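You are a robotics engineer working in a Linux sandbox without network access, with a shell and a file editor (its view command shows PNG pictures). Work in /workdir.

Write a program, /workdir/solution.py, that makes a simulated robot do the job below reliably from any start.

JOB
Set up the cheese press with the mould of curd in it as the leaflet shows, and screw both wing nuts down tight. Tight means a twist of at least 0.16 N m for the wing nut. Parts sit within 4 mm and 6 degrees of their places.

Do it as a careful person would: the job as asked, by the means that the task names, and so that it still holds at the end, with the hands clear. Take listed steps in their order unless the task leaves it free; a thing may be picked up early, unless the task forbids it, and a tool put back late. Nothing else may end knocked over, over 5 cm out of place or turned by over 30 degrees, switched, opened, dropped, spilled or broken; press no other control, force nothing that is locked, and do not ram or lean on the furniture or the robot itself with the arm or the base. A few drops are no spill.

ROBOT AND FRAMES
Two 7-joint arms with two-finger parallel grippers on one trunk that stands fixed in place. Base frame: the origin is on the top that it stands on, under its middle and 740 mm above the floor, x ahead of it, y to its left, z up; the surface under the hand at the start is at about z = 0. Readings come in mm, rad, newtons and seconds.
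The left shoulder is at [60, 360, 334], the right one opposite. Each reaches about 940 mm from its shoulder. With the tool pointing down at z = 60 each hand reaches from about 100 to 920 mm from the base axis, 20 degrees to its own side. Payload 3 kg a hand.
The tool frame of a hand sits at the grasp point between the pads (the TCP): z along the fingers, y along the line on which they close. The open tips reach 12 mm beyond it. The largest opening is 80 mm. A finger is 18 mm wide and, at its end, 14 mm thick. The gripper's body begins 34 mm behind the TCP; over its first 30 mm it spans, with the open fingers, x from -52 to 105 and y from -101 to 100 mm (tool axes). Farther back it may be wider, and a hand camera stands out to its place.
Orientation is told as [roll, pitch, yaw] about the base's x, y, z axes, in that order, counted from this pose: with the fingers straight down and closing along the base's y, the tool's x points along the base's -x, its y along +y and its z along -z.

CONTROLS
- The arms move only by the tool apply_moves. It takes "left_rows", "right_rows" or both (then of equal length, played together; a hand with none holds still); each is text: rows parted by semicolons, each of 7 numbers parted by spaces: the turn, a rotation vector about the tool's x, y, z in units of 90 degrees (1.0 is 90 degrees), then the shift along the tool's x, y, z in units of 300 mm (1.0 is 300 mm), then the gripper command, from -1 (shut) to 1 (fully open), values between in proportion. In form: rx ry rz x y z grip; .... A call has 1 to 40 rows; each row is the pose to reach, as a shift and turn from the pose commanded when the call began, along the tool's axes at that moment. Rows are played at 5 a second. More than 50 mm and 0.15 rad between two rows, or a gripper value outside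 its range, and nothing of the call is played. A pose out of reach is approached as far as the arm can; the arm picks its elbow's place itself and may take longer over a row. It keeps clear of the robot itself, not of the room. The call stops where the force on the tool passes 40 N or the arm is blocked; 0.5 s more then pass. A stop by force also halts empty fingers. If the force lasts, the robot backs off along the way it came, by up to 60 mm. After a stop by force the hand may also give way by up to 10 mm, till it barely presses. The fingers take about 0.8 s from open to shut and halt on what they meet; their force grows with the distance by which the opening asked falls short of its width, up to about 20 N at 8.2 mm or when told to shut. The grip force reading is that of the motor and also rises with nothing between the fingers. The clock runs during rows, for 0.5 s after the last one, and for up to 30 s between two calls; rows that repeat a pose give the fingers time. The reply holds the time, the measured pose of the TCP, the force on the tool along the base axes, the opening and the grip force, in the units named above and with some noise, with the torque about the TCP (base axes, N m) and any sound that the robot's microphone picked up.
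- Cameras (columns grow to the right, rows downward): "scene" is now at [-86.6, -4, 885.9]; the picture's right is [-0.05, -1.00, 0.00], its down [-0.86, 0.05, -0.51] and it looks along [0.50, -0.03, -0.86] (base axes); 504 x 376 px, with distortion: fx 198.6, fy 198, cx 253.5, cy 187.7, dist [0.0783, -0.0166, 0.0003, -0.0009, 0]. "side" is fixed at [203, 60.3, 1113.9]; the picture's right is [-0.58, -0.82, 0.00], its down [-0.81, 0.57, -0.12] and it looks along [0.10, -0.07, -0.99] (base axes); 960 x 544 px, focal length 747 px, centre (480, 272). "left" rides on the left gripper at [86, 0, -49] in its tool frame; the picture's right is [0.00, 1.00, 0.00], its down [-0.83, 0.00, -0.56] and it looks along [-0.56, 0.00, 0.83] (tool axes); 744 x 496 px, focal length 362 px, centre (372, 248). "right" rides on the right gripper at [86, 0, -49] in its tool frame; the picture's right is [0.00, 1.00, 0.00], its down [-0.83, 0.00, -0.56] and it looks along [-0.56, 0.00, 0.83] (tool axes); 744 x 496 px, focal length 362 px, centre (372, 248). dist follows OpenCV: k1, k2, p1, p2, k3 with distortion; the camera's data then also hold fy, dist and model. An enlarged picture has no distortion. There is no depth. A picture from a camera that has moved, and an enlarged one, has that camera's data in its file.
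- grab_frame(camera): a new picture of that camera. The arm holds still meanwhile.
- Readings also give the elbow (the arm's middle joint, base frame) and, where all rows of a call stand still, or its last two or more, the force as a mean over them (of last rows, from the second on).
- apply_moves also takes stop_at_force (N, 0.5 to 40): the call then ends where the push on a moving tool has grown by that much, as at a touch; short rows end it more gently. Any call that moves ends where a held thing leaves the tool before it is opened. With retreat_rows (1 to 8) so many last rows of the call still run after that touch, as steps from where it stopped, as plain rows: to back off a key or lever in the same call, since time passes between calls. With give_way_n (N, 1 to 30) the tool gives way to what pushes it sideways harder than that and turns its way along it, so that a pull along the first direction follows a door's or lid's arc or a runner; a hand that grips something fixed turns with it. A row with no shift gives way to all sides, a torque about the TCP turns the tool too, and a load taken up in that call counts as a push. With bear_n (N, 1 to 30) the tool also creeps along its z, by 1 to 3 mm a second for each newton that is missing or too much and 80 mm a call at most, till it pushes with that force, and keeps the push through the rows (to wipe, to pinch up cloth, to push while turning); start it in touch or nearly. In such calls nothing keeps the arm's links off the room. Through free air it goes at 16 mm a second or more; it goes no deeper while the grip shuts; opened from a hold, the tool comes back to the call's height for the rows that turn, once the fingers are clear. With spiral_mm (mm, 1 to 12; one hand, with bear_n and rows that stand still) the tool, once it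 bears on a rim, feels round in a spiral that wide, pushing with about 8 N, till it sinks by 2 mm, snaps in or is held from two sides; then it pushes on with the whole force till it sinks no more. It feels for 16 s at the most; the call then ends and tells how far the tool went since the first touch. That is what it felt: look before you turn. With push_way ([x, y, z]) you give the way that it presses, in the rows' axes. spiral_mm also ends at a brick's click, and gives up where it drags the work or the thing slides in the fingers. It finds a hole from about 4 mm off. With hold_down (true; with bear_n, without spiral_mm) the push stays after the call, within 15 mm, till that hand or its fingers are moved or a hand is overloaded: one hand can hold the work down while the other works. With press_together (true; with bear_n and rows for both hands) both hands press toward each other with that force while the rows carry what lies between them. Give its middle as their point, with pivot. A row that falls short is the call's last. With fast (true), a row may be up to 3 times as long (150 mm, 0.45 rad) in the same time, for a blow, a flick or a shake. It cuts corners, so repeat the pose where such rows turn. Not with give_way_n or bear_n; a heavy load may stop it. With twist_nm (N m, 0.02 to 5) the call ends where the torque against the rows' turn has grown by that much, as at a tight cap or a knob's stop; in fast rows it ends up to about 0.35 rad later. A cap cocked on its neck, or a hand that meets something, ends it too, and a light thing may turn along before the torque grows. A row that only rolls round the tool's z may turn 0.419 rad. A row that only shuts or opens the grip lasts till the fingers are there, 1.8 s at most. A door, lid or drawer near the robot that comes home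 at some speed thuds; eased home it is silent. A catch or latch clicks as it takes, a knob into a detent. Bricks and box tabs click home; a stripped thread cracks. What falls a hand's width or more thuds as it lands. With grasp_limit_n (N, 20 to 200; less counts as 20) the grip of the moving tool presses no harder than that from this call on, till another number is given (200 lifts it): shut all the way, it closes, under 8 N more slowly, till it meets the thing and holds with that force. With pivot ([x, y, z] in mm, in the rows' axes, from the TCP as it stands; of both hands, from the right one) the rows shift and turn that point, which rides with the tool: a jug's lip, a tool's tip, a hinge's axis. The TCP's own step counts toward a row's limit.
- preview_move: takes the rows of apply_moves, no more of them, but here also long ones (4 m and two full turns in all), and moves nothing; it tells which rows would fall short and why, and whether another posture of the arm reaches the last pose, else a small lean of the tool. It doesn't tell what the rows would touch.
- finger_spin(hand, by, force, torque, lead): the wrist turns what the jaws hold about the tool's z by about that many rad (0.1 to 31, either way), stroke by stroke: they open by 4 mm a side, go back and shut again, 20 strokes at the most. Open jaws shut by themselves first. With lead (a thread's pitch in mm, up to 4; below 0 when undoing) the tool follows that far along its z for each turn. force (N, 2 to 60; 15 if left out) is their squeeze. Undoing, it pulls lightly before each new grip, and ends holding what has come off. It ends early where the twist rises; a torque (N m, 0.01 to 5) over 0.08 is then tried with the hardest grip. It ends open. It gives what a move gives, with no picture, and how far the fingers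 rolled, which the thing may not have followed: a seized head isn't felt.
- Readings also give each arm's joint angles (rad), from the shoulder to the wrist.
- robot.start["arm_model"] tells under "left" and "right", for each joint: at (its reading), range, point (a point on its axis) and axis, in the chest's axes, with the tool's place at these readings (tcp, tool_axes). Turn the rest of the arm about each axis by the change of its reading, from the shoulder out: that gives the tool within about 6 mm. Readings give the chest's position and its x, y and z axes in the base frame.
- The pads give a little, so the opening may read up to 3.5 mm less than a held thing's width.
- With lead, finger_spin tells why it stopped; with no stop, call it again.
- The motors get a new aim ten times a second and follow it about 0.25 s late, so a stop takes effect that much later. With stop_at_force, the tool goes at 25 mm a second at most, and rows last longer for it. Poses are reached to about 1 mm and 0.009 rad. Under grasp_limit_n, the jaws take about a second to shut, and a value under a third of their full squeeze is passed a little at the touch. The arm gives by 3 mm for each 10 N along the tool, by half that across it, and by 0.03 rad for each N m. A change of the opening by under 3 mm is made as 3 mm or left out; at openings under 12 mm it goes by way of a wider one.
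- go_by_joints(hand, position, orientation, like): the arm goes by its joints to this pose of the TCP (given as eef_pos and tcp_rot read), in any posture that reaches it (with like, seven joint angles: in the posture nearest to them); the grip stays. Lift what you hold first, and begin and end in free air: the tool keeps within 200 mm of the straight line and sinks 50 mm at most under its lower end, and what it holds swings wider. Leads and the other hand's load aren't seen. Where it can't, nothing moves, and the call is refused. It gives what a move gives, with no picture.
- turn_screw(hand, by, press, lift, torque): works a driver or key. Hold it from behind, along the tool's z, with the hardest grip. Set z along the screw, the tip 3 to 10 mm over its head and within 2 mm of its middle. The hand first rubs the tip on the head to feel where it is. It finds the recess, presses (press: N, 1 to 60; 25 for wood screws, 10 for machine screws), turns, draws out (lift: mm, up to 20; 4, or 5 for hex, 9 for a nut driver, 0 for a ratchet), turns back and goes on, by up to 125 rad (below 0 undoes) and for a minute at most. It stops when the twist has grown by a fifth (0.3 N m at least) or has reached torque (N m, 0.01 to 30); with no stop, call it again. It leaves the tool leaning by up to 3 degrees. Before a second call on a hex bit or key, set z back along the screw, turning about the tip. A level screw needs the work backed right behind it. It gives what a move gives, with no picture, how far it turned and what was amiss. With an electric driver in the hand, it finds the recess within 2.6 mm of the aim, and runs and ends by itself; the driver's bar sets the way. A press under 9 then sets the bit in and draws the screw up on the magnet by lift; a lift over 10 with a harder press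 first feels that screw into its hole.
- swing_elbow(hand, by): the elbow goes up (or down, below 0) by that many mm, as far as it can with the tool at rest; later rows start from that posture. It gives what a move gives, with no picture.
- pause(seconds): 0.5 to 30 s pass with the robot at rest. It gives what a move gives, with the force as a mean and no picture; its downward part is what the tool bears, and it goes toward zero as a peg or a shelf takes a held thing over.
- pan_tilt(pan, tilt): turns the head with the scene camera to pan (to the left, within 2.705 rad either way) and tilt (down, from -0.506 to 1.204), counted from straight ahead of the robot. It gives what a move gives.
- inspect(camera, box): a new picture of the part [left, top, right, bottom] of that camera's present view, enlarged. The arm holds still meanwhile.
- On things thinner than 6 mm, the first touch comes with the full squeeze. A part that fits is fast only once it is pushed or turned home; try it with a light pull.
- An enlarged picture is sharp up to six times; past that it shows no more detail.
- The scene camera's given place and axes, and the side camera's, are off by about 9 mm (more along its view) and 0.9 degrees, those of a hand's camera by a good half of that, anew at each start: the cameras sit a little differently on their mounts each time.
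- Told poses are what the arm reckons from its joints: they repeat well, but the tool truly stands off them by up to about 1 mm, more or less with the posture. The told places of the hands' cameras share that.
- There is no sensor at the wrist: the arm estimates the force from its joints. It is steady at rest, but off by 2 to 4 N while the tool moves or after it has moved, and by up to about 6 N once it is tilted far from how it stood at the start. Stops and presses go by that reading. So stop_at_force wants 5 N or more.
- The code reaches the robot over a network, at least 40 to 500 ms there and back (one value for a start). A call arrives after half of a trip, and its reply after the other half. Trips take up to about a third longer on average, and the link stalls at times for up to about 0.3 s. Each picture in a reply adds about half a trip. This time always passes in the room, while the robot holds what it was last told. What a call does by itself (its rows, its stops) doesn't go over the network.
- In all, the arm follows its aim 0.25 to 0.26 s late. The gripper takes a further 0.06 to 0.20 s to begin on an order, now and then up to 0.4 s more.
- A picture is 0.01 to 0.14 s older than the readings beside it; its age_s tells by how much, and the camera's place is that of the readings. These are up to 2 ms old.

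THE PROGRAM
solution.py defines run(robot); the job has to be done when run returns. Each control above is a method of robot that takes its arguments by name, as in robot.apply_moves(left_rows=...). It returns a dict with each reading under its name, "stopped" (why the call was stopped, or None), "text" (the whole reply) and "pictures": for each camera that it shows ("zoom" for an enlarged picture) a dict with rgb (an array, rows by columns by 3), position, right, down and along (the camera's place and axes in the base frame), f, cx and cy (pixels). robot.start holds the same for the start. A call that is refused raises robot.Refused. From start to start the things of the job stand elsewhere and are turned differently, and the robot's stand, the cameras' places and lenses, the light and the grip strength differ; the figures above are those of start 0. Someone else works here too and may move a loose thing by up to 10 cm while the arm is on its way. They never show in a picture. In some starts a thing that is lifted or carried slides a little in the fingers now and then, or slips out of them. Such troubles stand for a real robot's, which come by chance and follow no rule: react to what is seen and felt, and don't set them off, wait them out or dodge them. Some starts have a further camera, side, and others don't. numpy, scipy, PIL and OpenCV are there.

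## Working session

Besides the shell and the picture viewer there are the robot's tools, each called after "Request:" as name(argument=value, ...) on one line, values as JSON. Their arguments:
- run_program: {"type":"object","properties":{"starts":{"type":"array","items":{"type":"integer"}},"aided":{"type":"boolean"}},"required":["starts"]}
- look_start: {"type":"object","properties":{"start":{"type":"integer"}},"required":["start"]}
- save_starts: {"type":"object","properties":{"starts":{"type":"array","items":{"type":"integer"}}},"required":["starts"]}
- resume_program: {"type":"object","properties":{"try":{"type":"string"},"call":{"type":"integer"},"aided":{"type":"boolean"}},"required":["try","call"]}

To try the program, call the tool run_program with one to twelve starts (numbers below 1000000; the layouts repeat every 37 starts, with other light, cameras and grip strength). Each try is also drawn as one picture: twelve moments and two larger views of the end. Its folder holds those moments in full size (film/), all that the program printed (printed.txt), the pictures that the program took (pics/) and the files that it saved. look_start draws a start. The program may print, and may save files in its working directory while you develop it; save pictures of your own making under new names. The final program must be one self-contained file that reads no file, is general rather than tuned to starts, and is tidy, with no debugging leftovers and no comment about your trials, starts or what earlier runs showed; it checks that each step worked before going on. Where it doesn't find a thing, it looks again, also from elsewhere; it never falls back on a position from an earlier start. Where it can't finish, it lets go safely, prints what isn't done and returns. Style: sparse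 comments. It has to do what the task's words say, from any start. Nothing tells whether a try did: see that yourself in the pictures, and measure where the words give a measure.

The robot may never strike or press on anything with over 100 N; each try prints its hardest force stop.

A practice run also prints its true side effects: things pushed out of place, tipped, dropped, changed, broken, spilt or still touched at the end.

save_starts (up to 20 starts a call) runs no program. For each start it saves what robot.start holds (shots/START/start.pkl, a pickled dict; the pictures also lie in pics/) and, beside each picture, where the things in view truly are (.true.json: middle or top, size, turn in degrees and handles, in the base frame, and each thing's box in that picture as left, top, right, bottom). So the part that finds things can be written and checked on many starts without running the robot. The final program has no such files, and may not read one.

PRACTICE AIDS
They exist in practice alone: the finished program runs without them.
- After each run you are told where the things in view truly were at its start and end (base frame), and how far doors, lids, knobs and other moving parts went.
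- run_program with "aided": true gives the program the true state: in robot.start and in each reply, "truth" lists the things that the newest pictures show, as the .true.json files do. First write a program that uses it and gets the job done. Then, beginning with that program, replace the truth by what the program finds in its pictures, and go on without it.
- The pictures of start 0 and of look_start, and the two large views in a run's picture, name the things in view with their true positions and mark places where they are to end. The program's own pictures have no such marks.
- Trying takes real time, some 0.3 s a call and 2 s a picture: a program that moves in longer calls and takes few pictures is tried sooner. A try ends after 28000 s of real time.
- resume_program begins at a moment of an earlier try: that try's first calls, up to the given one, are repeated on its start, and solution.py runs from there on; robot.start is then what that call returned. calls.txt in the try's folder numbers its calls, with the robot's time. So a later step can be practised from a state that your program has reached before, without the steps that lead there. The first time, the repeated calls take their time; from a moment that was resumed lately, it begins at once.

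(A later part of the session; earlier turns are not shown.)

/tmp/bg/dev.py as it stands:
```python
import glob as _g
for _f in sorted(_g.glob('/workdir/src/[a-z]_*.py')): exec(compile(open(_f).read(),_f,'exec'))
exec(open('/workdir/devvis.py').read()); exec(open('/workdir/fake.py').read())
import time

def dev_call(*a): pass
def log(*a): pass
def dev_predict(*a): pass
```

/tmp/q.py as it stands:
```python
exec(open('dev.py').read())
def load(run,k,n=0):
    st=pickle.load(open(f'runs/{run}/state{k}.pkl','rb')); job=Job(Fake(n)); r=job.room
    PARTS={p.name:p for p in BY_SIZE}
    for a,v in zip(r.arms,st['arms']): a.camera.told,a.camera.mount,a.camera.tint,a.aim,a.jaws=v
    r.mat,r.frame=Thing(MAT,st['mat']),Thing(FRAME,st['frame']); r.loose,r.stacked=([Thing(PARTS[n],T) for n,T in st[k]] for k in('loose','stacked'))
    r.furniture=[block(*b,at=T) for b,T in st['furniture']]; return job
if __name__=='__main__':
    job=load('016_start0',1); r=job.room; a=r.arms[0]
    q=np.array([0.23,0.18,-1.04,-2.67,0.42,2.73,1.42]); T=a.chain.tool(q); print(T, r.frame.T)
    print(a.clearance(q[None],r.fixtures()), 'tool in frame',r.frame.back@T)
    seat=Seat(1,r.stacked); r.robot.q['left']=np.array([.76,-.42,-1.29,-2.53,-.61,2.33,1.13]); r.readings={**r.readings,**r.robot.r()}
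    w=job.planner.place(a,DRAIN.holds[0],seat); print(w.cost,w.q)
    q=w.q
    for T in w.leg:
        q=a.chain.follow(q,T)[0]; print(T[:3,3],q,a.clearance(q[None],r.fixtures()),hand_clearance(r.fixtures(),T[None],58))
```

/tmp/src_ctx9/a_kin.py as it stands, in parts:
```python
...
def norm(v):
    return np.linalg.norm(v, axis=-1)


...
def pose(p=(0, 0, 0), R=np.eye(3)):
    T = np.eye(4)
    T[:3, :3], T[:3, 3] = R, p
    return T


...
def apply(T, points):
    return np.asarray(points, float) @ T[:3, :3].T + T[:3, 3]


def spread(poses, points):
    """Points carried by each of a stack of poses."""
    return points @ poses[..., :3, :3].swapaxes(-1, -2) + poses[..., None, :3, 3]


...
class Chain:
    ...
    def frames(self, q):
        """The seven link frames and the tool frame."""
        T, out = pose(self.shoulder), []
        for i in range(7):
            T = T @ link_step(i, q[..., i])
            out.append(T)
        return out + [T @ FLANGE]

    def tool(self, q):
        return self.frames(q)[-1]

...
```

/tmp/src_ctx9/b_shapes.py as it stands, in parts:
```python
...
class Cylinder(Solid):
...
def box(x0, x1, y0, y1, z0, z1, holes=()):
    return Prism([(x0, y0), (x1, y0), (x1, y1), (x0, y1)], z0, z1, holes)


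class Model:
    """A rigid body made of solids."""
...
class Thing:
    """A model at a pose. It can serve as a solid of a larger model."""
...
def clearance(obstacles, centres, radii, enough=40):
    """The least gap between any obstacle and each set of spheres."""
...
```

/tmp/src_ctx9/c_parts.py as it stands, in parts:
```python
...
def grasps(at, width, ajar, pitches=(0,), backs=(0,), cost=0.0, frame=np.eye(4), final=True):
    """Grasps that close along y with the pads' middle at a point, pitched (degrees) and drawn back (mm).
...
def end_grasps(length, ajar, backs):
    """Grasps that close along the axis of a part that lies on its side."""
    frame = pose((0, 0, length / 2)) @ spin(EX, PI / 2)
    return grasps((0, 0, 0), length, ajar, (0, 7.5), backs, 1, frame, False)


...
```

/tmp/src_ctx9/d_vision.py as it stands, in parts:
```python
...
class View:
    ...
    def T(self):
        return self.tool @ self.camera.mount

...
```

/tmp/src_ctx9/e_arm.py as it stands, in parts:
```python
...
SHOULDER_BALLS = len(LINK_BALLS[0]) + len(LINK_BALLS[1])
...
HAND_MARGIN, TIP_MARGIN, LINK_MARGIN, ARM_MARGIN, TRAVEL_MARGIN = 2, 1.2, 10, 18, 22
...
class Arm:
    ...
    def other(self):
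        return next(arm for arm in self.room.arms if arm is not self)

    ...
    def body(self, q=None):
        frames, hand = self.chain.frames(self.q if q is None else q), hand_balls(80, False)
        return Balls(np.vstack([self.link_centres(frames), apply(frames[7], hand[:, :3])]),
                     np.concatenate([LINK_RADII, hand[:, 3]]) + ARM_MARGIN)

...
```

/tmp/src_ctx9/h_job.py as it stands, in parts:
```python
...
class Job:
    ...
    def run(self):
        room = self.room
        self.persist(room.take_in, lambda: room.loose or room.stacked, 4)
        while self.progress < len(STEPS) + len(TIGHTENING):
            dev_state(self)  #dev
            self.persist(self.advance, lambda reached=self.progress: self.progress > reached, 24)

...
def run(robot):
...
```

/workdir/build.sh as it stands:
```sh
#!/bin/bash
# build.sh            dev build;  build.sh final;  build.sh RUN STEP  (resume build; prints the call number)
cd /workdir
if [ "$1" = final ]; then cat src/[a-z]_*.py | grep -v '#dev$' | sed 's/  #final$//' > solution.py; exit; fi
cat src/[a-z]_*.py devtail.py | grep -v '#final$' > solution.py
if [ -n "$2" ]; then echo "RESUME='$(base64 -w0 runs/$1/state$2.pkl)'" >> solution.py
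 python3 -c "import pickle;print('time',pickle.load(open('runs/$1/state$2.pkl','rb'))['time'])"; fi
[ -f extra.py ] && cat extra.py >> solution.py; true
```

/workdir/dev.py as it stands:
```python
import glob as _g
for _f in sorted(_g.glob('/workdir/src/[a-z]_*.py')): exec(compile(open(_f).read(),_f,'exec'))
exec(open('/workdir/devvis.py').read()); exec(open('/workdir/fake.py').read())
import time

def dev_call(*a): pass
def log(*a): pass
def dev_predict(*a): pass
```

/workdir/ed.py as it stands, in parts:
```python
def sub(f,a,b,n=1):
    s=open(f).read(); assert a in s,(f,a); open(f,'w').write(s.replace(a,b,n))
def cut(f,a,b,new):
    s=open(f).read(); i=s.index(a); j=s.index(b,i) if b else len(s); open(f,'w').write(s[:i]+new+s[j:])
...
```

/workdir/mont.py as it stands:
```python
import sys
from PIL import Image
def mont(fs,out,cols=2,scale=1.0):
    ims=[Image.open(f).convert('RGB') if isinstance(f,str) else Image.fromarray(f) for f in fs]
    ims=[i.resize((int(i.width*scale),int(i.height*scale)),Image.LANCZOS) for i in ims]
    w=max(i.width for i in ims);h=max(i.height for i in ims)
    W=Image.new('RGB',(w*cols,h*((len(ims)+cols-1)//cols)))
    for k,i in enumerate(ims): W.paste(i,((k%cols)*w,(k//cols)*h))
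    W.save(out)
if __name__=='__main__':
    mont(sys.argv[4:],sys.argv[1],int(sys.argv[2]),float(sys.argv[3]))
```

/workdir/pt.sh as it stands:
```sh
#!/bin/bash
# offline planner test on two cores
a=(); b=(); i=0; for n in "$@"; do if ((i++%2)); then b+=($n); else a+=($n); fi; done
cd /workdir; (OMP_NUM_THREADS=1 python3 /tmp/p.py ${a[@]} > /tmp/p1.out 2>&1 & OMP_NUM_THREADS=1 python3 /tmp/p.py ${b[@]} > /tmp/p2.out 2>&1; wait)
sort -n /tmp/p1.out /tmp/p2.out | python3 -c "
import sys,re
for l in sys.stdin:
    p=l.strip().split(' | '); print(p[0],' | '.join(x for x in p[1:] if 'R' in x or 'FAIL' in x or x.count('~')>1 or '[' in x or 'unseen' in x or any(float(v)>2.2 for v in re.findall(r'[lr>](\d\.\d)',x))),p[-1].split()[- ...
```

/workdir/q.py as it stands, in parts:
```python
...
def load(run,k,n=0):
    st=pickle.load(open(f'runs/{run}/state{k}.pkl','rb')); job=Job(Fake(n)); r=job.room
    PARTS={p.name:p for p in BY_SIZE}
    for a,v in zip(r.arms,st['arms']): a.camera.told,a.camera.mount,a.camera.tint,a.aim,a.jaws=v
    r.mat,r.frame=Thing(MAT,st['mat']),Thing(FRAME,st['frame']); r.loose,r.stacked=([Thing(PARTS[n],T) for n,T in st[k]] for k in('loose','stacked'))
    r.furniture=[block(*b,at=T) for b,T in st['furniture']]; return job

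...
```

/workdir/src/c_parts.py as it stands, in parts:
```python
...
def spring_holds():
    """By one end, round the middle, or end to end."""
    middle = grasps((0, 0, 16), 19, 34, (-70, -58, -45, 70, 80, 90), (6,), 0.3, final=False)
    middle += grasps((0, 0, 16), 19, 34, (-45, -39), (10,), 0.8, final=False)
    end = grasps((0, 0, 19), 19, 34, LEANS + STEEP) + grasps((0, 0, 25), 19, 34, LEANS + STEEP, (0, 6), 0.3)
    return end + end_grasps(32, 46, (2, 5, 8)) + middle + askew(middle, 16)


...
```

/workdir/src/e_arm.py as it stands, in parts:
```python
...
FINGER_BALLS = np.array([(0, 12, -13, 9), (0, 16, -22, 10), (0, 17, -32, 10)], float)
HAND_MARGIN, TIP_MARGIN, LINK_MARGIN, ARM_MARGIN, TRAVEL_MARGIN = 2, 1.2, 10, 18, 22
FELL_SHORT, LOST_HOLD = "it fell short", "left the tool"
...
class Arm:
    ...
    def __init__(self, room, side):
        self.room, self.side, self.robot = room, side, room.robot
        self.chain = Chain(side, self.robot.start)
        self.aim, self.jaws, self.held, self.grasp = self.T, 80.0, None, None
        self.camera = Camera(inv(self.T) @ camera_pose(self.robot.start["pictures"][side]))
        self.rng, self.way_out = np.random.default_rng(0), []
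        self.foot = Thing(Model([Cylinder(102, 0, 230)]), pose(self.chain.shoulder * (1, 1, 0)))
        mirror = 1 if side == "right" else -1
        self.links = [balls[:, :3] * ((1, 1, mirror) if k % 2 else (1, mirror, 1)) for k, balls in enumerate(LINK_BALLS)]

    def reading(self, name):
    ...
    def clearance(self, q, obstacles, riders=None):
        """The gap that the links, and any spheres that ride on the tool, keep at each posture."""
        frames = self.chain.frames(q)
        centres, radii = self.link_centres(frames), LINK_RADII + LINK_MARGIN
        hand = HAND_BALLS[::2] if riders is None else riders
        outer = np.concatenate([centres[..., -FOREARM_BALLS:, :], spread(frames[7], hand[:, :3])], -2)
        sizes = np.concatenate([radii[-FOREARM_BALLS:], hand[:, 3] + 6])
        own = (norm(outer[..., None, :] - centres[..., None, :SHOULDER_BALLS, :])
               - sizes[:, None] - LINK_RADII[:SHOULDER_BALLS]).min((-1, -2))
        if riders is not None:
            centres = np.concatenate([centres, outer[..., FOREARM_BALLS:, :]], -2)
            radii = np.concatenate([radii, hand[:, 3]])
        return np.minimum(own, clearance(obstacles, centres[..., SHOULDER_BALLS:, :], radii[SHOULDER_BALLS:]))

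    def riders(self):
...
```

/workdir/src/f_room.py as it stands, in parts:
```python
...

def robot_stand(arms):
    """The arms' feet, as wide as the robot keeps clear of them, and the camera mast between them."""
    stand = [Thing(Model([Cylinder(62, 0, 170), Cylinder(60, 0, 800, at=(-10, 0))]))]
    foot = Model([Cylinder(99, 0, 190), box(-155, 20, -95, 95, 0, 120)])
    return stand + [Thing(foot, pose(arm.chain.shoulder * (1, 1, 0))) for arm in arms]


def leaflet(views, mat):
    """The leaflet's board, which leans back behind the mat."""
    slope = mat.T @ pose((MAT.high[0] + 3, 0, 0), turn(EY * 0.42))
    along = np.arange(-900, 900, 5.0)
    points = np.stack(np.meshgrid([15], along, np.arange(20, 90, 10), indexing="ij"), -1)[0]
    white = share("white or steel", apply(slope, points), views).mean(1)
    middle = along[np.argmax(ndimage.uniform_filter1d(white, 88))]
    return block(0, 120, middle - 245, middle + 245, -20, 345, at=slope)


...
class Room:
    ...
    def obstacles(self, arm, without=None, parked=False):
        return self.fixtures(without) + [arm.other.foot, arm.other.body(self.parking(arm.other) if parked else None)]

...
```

```bash
cd /workdir; cat > /tmp/r37.py <<'E'
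import sys,os,re,subprocess
os.chdir('/workdir')
__name__='x'
exec(open('/workdir/q.py').read())
job=load('045_start103',9,29); r=job.room; arm=r.arms[0]
out=pickle.load(open('runs/047_start0/probe.pkl','rb'))
S=np.array([60,360.])
F=[T for tag,az,z,p,psi,k,t,q,T in out if tag in('wrist','side') and k]
C=[T for tag,az,z,p,psi,k,t,q,T in out if tag=='camera' and k]
def res(v):
    c=S+v[:2]
    a=[min(norm(apply(T,(v[6],s*v[2],v[3]))[:2]-c) for s in (1,-1))-v[4]+0.8 for T in F]
    b=[norm(apply(T,(86,0,-49))[:2]-c)-v[5]+.5 for T in C]
    return np.r_[a,b,v[6]*.01]
s=least_squares(res,[4,-5,39,-26,134,105,0]); print(s.x,np.abs(s.fun).max(),s.fun.std())
v=s.x; c=S+v[:2]
o=subprocess.run('grep -A1 "would meet the robot" runs/0[34]*/log.txt | grep "FELL SHORT"',shell=True,capture_output=True,text=True).stdout
for l in o.splitlines():
    q=np.array(re.findall(r'\[([-\d. ]+)\] time',l)[0].split(),float); T=arm.chain.tool(q)
    print(round(T[2,3]),'%.1f'%(min(norm(apply(T,(v[6],s*v[2],v[3]))[:2]-c) for s in (1,-1))-v[4]),'%.1f'%(norm(apply(T,(86,0,-49))[:2]-c)-v[5]),end=' | ')
E
python3 /tmp/r37.py; grep -B1 -A1 "FELL SHORT" runs/04[0-4]*/log.txt | grep -v "^--" | cut -c1-260 | head -24
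```

```text
[  5.224  -5.697  41.815 -15.63  121.681 100.1    -0.035] 1.6859527870179931 0.6360347623960476
70 34.9 117.1 | 70 34.9 117.1 | 70 34.9 117.1 | 70 34.9 117.1 | 47 6.1 1.8 | 48 3.7 0.9 | 48 9.9 -1.4 | 47 10.4 -2.3 | 47 12.7 2.4 | 74 1.9 3.8 | 48 2.7 -0.4 | 47 6.6 1.6 | 47 11.9 -0.5 | 76 1.9 2.2 | 46 9.9 -0.0 | 70 -0.5 -0.2 | 47 9.7 -0.4 | 47 12.6 0.7 | 46 14.6 2.7 | 47 3.5 1.7 | 76 -0.4 4.4 | 46 11.6 0.8 | 75 -0.5 2.6 | 47 2.6 0.4 | 46 11.2 -1.5 | 72 2.2 3.0 | 70 0.8 -0.3 | 48 10.8 -1.2 | 66 3.1 2.2 | 77 1.1 6.4 | 48 13.6 0.8 | 74 2.2 4.3 | 47 3.9 0.7 | 46 10.4 1.3 | 47 -0.2 -1.3 | runs/044_start106/log.txt-[754]   TEXT ["left hand out of reach, approached as far as the arm can: row 21 (row 21: the arm would meet the robot's body; short by 12.0 mm and 0.052 rad)"]
runs/044_start106/log.txt:[754]   FELL SHORT (np.float64(11.777821082696446), np.float64(0.05595875922571446)) [ 0.98  0.32 -0.34 -2.82  2.39  3.46 -0.22] time: 754.0
runs/044_start106/log.txt-left_eef_pos: [264.2, 351.8, 70.4]
runs/044_start106/log.txt-[756]   TEXT ["left hand out of reach, approached as far as the arm can: row 3 (row 3: the arm would meet the robot's body; short by 3.0 mm and 0.017 rad)"]
runs/044_start106/log.txt:[756]   FELL SHORT (np.float64(11.899985887305037), np.float64(0.057495325257691625)) [ 0.98  0.32 -0.34 -2.82  2.39  3.46 -0.22] time: 755.6
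runs/044_start106/log.txt-left_eef_pos: [264.3, 351.9, 70.4]
runs/044_start106/log.txt-[757]   TEXT ["left hand out of reach, approached as far as the arm can: row 3 (row 3: the arm would meet the robot's body; short by 3.0 mm and 0.017 rad)"]
runs/044_start106/log.txt:[757]   FELL SHORT (np.float64(11.899985887305037), np.float64(0.05749532525769166)) [ 0.98  0.32 -0.34 -2.82  2.39  3.46 -0.22] time: 757.3
runs/044_start106/log.txt-left_eef_pos: [264.3, 351.9, 70.4]
runs/044_start106/log.txt-[759]   TEXT ["left hand out of reach, approached as far as the arm can: row 3 (row 3: the arm would meet the robot's body; short by 3.0 mm and 0.017 rad)"]
runs/044_start106/log.txt:[759]   FELL SHORT (np.float64(11.899985887305037), np.float64(0.05749532525769166)) [ 0.98  0.32 -0.34 -2.82  2.39  3.46 -0.22] time: 758.9
runs/044_start106/log.txt-left_eef_pos: [264.3, 351.9, 70.4]
```

```bash
cd /workdir; grep -H "TEXT\|FELL\|refused" runs/04[0-3]*/log.txt runs/03[6-9]*/log.txt 2>/dev/null| cut -c1-290 | head -24; grep -n "def clearance" -A22 src/b_shapes.py
```

```text
runs/040_start78/log.txt:[416] SETBACK go_by_joints was refused: it found no way there; nothing moved
runs/040_start78/log.txt:[416] SETBACK go_by_joints was refused: it found no way there; nothing moved
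runs/040_start8/log.txt:[637] SETBACK go_by_joints was refused: it found no way there; nothing moved
runs/040_start8/log.txt:[990] SETBACK go_by_joints was refused: it found no way there; nothing moved
runs/040_start8/log.txt:[992] SETBACK go_by_joints was refused: it found no way there; nothing moved
runs/040_start8/log.txt:[992] SETBACK go_by_joints was refused: it found no way there; nothing moved
runs/040_start8/log.txt:[996] SETBACK go_by_joints was refused: it found no way there; nothing moved
runs/040_start8/log.txt:[996] SETBACK go_by_joints was refused: it found no way there; nothing moved
runs/040_start8/log.txt:[996] SETBACK go_by_joints was refused: it found no way there; nothing moved
runs/040_start8/log.txt:[996] SETBACK go_by_joints was refused: it found no way there; nothing moved
runs/040_start8/log.txt:[996] SETBACK go_by_joints was refused: it found no way there; nothing moved
runs/040_start8/log.txt:[1005] SETBACK go_by_joints was refused: it found no way there; nothing moved
runs/040_start80/log.txt:[98] SETBACK go_by_joints was refused: it found no way there; nothing moved
runs/040_start80/log.txt:[532]   TEXT ['right hand out of reach, approached as far as the arm can: row 6 (row 6: the arm would meet the other arm; short by 5.0 mm and 0.0 rad)']
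runs/040_start80/log.txt:[538]   TEXT ['right hand out of reach, approached as far as the arm can: row 7 (row 7: the arm would meet the other arm; short by 9.0 mm and 0.0 rad)']
runs/043_start120/log.txt:[571]   refused right [ 0.42  0.34  0.64 -2.14  0.16  2.07  1.09] [ 0.48  0.7   0.89 -2.06 -0.13  2.2   1.04] [ 0.  -0.6  0.  -1.3 -0.   1.   0. ]
runs/043_start120/log.txt:[574]   TEXT ["right hand out of reach, approached as far as the arm can: row 11 (row 11: the arm would meet the robot's body; short by 4.0 mm and 0.017 rad)"]
runs/043_start120/log.txt:[575]   refused right [ 0.53  0.56  0.84 -2.06  0.02  2.14  0.96] [ 0.48  0.7   0.89 -2.06 -0.13  2.2   1.04] [ 0.  -0.6  0.  -1.3 -0.   1.   0. ]
runs/043_start120/log.txt:[577]   TEXT ["right hand out of reach, approached as far as the arm can: row 8 (row 8: the arm would meet the robot's body; short by 4.0 mm and 0.0 rad)"]
runs/043_start120/log.txt:[577]   refused right [ 0.56  0.61  0.81 -2.06 -0.01  2.18  0.97] [ 0.48  0.7   0.89 -2.06 -0.13  2.2   1.04] [ 0.  -0.6 -0.  -1.3 -0.   1.   0. ]
runs/043_start120/log.txt:[578]   TEXT ["right hand out of reach, approached as far as the arm can: row 3 (row 3: the arm would meet the robot's body; short by 4.0 mm and 0.0 rad)"]
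runs/043_start120/log.txt:[578]   refused right [ 0.56  0.61  0.81 -2.06 -0.01  2.18  0.97] [ 0.48  0.7   0.89 -2.06 -0.13  2.2   1.04] [ 0.  -0.6 -0.  -1.3 -0.   1.   0. ]
runs/043_start120/log.txt:[580]   TEXT ["right hand out of reach, approached as far as the arm can: row 3 (row 3: the arm would meet the robot's body; short by 4.0 mm and 0.0 rad)"]
runs/043_start120/log.txt:[955]   TEXT ["left hand out of reach, approached as far as the arm can: row 8 (row 8: the arm would meet the robot's body; short by 4.0 mm and 0.0 rad)"]
214:def clearance(obstacles, centres, radii, enough=40):
215-    """The least gap between any obstacle and each set of spheres."""
216-    points = centres.reshape(-1, 3)
217-    radii = np.broadcast_to(radii, centres.shape[:-1]).ravel()
218-    gaps = np.full(len(points), float(enough))
219-    low, high = (points - (radii + enough)[:, None]).T, (points + (radii + enough)[:, None]).T
220-    for thing in obstacles:
221-        near = np.arange(len(points))
222-        for k in (2, 1, 0):
223-            near = near[(low[k, near] < thing.high[k]) & (high[k, near] > thing.low[k])]
224-        if len(near):
225-            gaps[near] = np.minimum(gaps[near], thing.distance(points[near]) - radii[near])
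226-    return gaps.reshape(centres.shape[:-1]).min(-1)
```

```bash
cd /workdir; grep -A1 "\[955\]" runs/043_start120/log.txt | cut -c1-260 | head; cat > /tmp/r38.py <<'E'
import sys,os,re,subprocess
os.chdir('/workdir')
__name__='x'
exec(open('/workdir/q.py').read())
job=load('045_start103',9,29); r=job.room
for arm,q in ((r.arms[1],[0.56,0.61,0.81,-2.06,-0.01,2.18,0.97]),(r.arms[1],[0.48,0.7,0.89,-2.06,-0.13,2.2,1.04]),(r.arms[0],[0.98,0.32,-0.34,-2.82,2.39,3.46,-0.22])):
    T=arm.chain.tool(np.array(q)); print(T[:3,3].round())
    for p in ((0,42,-16),(0,-42,-16),(0,82,-54),(0,-82,-54),(0,70,-120),(0,-70,-120),(86,0,-49)):
        P=apply(T,p); print('  ',p,round(norm(P[:2]-(65,354))),round(P[2]), 'mast',round(norm(P[:2])))
E
python3 /tmp/r38.py
```

```text
[955]   drift left [-0.73  1.11 -0.73 -1.42  0.18  2.43 -1.76] -> [-0.76  1.18 -0.71 -1.38  0.19  2.46 -1.74] got [-1.56  1.04  0.4  -1.32 -1.11  2.16 -1.16]
[955]   TEXT ["left hand out of reach, approached as far as the arm can: row 8 (row 8: the arm would meet the robot's body; short by 4.0 mm and 0.0 rad)"]
[955] SETBACK the left arm stopped: it fell short
[959]   refused left [-1.59  0.89  0.44 -1.43 -1.03  2.14 -1.2 ] [-1.21  0.96 -0.09 -1.35 -0.51  2.14 -1.33] [ 0.  -0.6 -0.  -1.3  0.   1.   0. ]
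[121. 167. 118.]
   (0, 42, -16) 153 132 mast 238
   (0, -42, -16) 237 132 mast 195
   (0, 82, -54) 113 164 mast 279
   (0, -82, -54) 276 166 mast 204
   (0, 70, -120) 131 221 mast 297
   (0, -70, -120) 267 223 mast 239
   (86, 0, -49) 205 204 mast 167
[121. 167. 105.]
   (0, 42, -16) 153 119 mast 237
   (0, -42, -16) 237 119 mast 195
   (0, 82, -54) 113 151 mast 278
   (0, -82, -54) 277 152 mast 204
   (0, 70, -120) 131 208 mast 296
   (0, -70, -120) 268 209 mast 239
   (86, 0, -49) 206 191 mast 166
[264. 353.  70.]
   (0, 42, -16) 241 85 mast 473
   (0, -42, -16) 157 84 mast 421
   (0, 82, -54) 281 120 mast 511
   (0, -82, -54) 117 119 mast 412
   (0, 70, -120) 270 181 mast 521
   (0, -70, -120) 133 180 mast 439
   (86, 0, -49) 217 82 mast 521
```

```bash
cd /workdir; python3 - <<'E'
import sys
sys.path.insert(0,'/workdir')
from ed import *
cut(F,"def robot_stand(arms):","def leaflet(",'''def robot_stand(arms):
    """The arms' feet and the camera mast between them."""
    stand = [Thing(Model([Cylinder(62, 0, 170), Cylinder(60, 0, 800, at=(-10, 0))]))]
    foot = Model([Cylinder(84, 0, 185), box(-155, 20, -95, 95, 0, 120)])
    return stand + [Thing(foot, pose(arm.chain.shoulder * (1, 1, 0))) for arm in arms]


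''')
sub(F,"[arm.other.foot, arm.other.body(","[arm.other.body(")
sub(E,"""        self.foot = Thing(Model([Cylinder(102, 0, 230)]), pose(self.chain.shoulder * (1, 1, 0)))
        mirror = 1 if side == "right" else -1
""","""        mirror = 1 if side == "right" else -1
        self.foot = Thing(Model([Cylinder(80, 0, 175, at=(5, 6 * mirror))]), pose(self.chain.shoulder * (1, 1, 0)))
""")
sub(E,"HAND_MARGIN, TIP_MARGIN,","""# The robot itself keeps these spheres on a hand off the arms' feet.
GUARD_BALLS = np.array([(86, 0, -49, 24), (0, 42, -16, 44), (0, -42, -16, 44), (0, 82, -54, 39), (0, -82, -54, 39)])
HAND_MARGIN, TIP_MARGIN,""")
sub(E,"""        return np.minimum(own, clearance(obstacles, centres[..., SHOULDER_BALLS:, :], radii[SHOULDER_BALLS:]))
""","""        feet = clearance([self.foot, self.other.foot], spread(frames[7], GUARD_BALLS[:, :3]), GUARD_BALLS[:, 3])
        return np.min([own, 3 * feet, clearance(obstacles, centres[..., SHOULDER_BALLS:, :], radii[SHOULDER_BALLS:])], 0)
""")
sub(C,"""    return end + end_grasps(32""","""    end += grasps((0, 0, 24.5), 19, 34, (53, 56), (8,), 0.5)
    return end + end_grasps(32""")
E
grep -n "def spread" -A4 src/a_kin.py; time ./pt.sh 29 30 23 26 32 14 15 18
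```

```text
67:def spread(poses, points):
68-    """Points carried by each of a stack of poses."""
69-    return points @ poses[..., :3, :3].swapaxes(-1, -2) + poses[..., None, :3, 3]
70-
71-
14   48
15   34
18   33
23  wash r2.8p15>1.0d8 39
26  wing l1.3p-40~11 l1.4p0>0.6 [15s] 50 50
29  spri l2.6p53>0.5 43
30  spri r2.5p53>0.6 | wash r2.5p0>0.8d8 | wing l1.4p-40~11 r0.6p0>0.8 [16s] | wing r1.3p0~90 l1.1p70~23 l0.5p0>0.4 [39s] 91 91
32  wing r1.0p0~90 r1.2p70~23 l0.7p0>1.5 [43s] 79 79
real	3m43.246s
user	6m51.869s
sys	0m2.530s
```

```bash
cd /workdir; grep "listed" runs/045_start104/log.txt | cut -c1-400; python3 - <<'E'
import pickle,numpy as np
for k in (0,9):
    st=pickle.load(open(f'/workdir/runs/045_start104/state{k}.pkl','rb'))
    print(k,[(n,T[:3,3].round().tolist(),T[2,2].round(2)) for n,T in st['loose'] if 'nut' in n or 'spring' in n], st['mat'][:3,3].round(), st['mat'][:3,0].round(2))
E
grep "pick\|SETBACK" runs/045_start104/log.txt | head -14 | cut -c1-120; tail -5 runs/045_start104/printed.txt | cut -c1-600
```

```text
0 [('spring', [307.0, 340.0, 12.0], np.float64(1.0)), ('spring', [173.0, 332.0, 0.0], np.float64(1.0)), ('wing nut', [523.0, 361.0, 21.0], np.float64(-0.0)), ('wing nut', [411.0, 371.0, 11.0], np.float64(0.0))] [380. -61.   0.] [ 1. -0.  0.]
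9 [('spring', [173.0, 332.0, 0.0], np.float64(1.0)), ('wing nut', [523.0, 361.0, 21.0], np.float64(-0.0)), ('wing nut', [411.0, 371.0, 11.0], np.float64(0.0))] [380. -61.   0.] [ 1. -0.  0.]
[97] pick whey dish right [305.32 225.1   24.6 ] tilt 0.00 pitch 0.00
[168] pick drain plate right [462.29 225.13  24.01] tilt 0.00 pitch 0.00
[241] pick mould right [ 472.01 -325.27   55.8 ] tilt 0.00 pitch 0.00
[324] pick follower left [ 302.25 -330.67   26.62] tilt 0.00 pitch 0.00
[393] pick pusher right [ 383.87 -478.95   40.5 ] tilt 0.00 pitch 0.00
[462] pick wooden bar left [380.66 108.52  30.83] tilt 0.00 pitch 28.00
[548] pick washer right [ 419.56 -420.18   23.89] tilt 0.00 pitch 30.00
[604] pick washer right [ 366.45 -420.17   23.77] tilt 0.00 pitch 30.00
[662] pick spring right [306.45 338.84  27.85] tilt 0.00 pitch 0.00
[731] SETBACK the left arm stopped: it fell short
[751] SETBACK the left arm stopped: it fell short
[767] SETBACK the way to the spring isn't free
[778] SETBACK the way to the spring isn't free
[793] SETBACK the left arm stopped: it fell short
Stopped: no arm can take the spring where it lies.
Not done: put in the spring, put in the metal bar, put in the washer, put in the washer, put in the wing nut, put in the wing nut, tighten a wing nut, tighten a wing nut.
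```

```bash
cd /workdir; ls runs/045_start104/film | head -20; grep -v "TEXT\|FELL\|^left\|^right\|^time\|^chest\|^head\| s[0-9]" runs/045_start104/log.txt | tail -32 | cut -c1-170
```

```text
00_0s.png
01_35s.png
02_103s.png
03_132s.png
04_200s.png
05_275s.png
06_388s.png
07_544s.png
08_751s.png
09_879s.png
10_1030s.png
11_1150s.png
[937] SETBACK the left arm stopped: it fell short
[944]   posture left [-1.37 -0.81  1.69 -2.89  0.65  1.77 -0.73] got [-1.38 -0.74  1.67 -2.9   0.6   1.81 -0.69]
[959]   drift left [-1.53 -0.72  1.87 -2.93  0.69  1.94 -0.72] -> [-1.72 -0.78  2.14 -2.87  0.83  2.02 -0.75] got [-1.55 -0.72  1.91 -2.92  0.71  1.95 -0.71]
[959] SETBACK the left arm stopped: it fell short
[965]   posture left [-1.86 -0.53  1.59 -2.9   0.63  1.79 -0.38] got [-1.85 -0.47  1.56 -2.91  0.59  1.82 -0.34]
[976]   drift left [-1.84 -0.46  1.55 -2.91  0.58  1.83 -0.33] -> [-2.14 -0.45  1.92 -2.93  0.69  1.98 -0.38] got [-2.06 -0.42  1.81 -2.93  0.64  1.95 -0.34]
[976] SETBACK the left arm stopped: it fell short
[978] SETBACK no arm can take the spring where it lies
[996]   posture left [-1.58 -0.75  1.67 -2.87  0.66  1.74 -0.62] got [-1.59 -0.69  1.66 -2.88  0.62  1.77 -0.58]
[1012]   drift left [-1.74 -0.66  1.87 -2.91  0.72  1.9  -0.62] -> [-1.93 -0.74  2.14 -2.85  0.85  1.97 -0.67] got [-1.86 -0.7   2.03 -2.88  0.79  1.95 -0.64]
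[1012] SETBACK the left arm stopped: it fell short
[1018]   posture left [-1.34 -0.79  1.68 -2.9   0.63  1.79 -0.73] got [-1.34 -0.73  1.67 -2.91  0.58  1.83 -0.69]
[1030] SETBACK the left arm stopped: it fell short
[1035]   posture left [-1.75 -0.84  1.66 -2.85  0.76  1.6  -0.64] got [-1.76 -0.77  1.65 -2.86  0.72  1.65 -0.6 ]
[1047]   drift left [-1.75 -0.77  1.65 -2.86  0.72  1.65 -0.59] -> [-1.87 -0.77  1.9  -2.89  0.87  1.78 -0.61] got [-1.95 -0.61  1.91 -2.9   0.77  1.89 -0.52]
[1051]   drift left [-1.95 -0.61  1.91 -2.9   0.77  1.89 -0.52] -> [-2.11 -0.69  2.12 -2.86  0.87  1.94 -0.58] got [-2.05 -0.65  2.04 -2.88  0.83  1.93 -0.56]
[1051] SETBACK the left arm stopped: it fell short
[1058]   posture left [-1.47 -0.88  1.68 -2.87  0.71  1.67 -0.74] got [-1.48 -0.81  1.67 -2.88  0.67  1.71 -0.69]
[1073]   drift left [-1.62 -0.78  1.87 -2.9   0.78  1.85 -0.73] -> [-1.77 -0.83  2.09 -2.86  0.9   1.92 -0.76] got [-1.77 -0.72  2.04 -2.88  0.79  1.96 -0.69]
[1073] SETBACK the left arm stopped: it fell short
[1080]   posture left [-1.8  -0.7   1.62 -2.88  0.71  1.69 -0.52] got [-1.8  -0.64  1.61 -2.89  0.68  1.72 -0.48]
[1089]   not free -1.62 [(5, np.float64(-1.6225536851392697))]
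[1089] SETBACK the way to the spring isn't free
[1093]   posture left [-1.72 -0.93  1.72 -2.85  0.78  1.59 -1.03] got [-1.73 -0.85  1.71 -2.85  0.74  1.64 -0.99]
[1101]   not free -1.97 [(1, np.float64(-0.9176521335771639)), (5, np.float64(-1.9730064240422678))]
[1101] SETBACK the way to the spring isn't free
[1105]   posture left [-1.76 -0.67  1.64 -2.88  0.68  1.73 -0.51] got [-1.76 -0.61  1.62 -2.89  0.64  1.76 -0.47]
[1121]   drift left [-1.97 -0.59  1.88 -2.91  0.73  1.88 -0.52] -> [-2.13 -0.67  2.13 -2.86  0.87  1.96 -0.57] got [-2.08 -0.61  2.05 -2.89  0.81  1.95 -0.53]
righ
[1121] SETBACK the left arm stopped: it fell short
[1125] SETBACK no arm can take the spring where it lies
[1146]   posture left [-1.18 -0.55  1.07 -2.36  0.39  1.54 -0.27] got [-1.11 -0.51  1.02 -2.37  0.35  1.56 -0.23]
```

View /workdir/runs/045_start104/film.png

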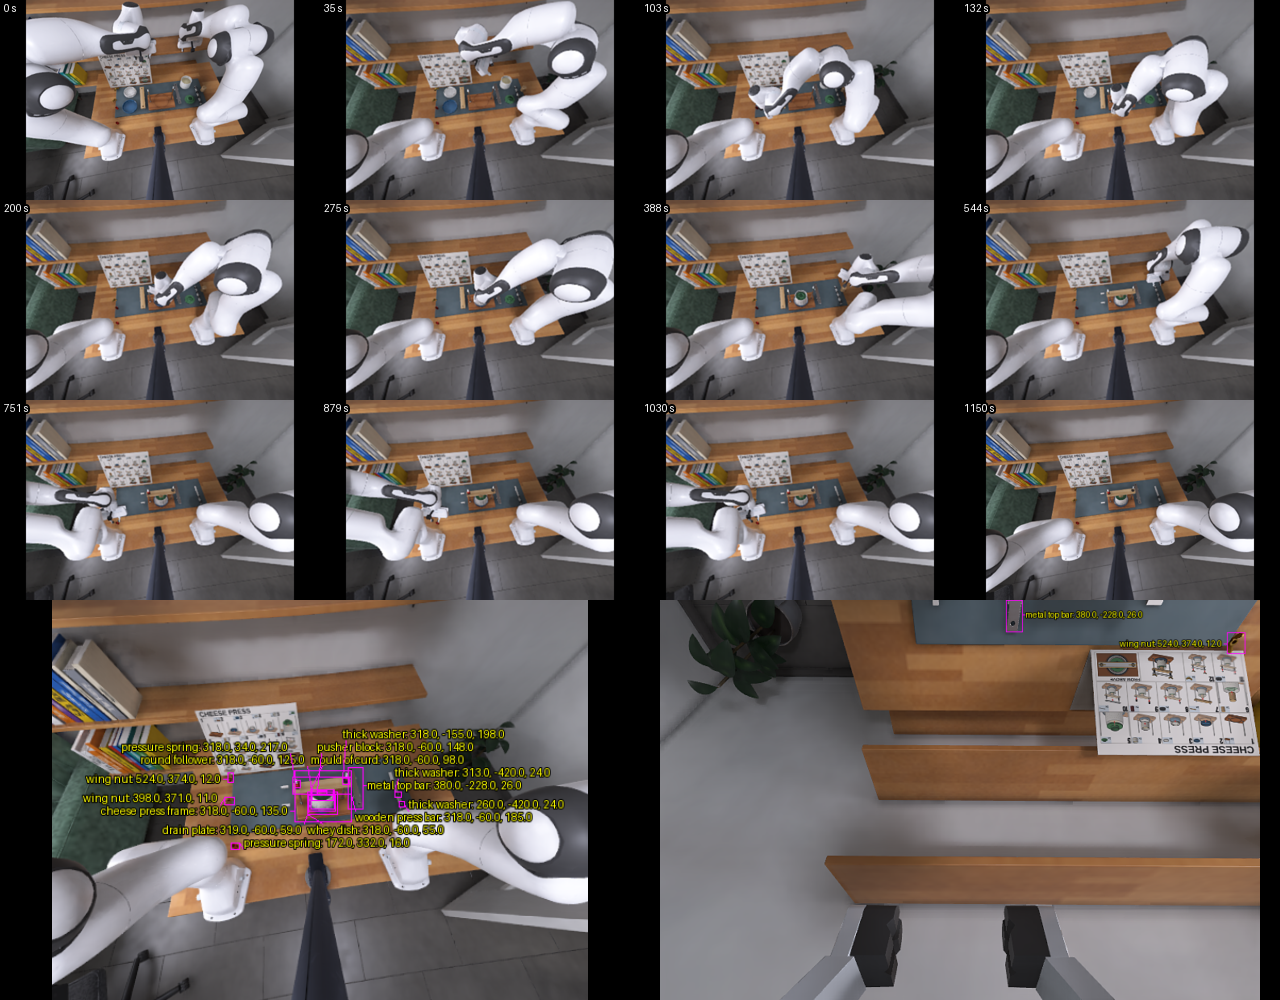

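```bash
cd /workdir; ./build.sh
```

```text
(no output)
```

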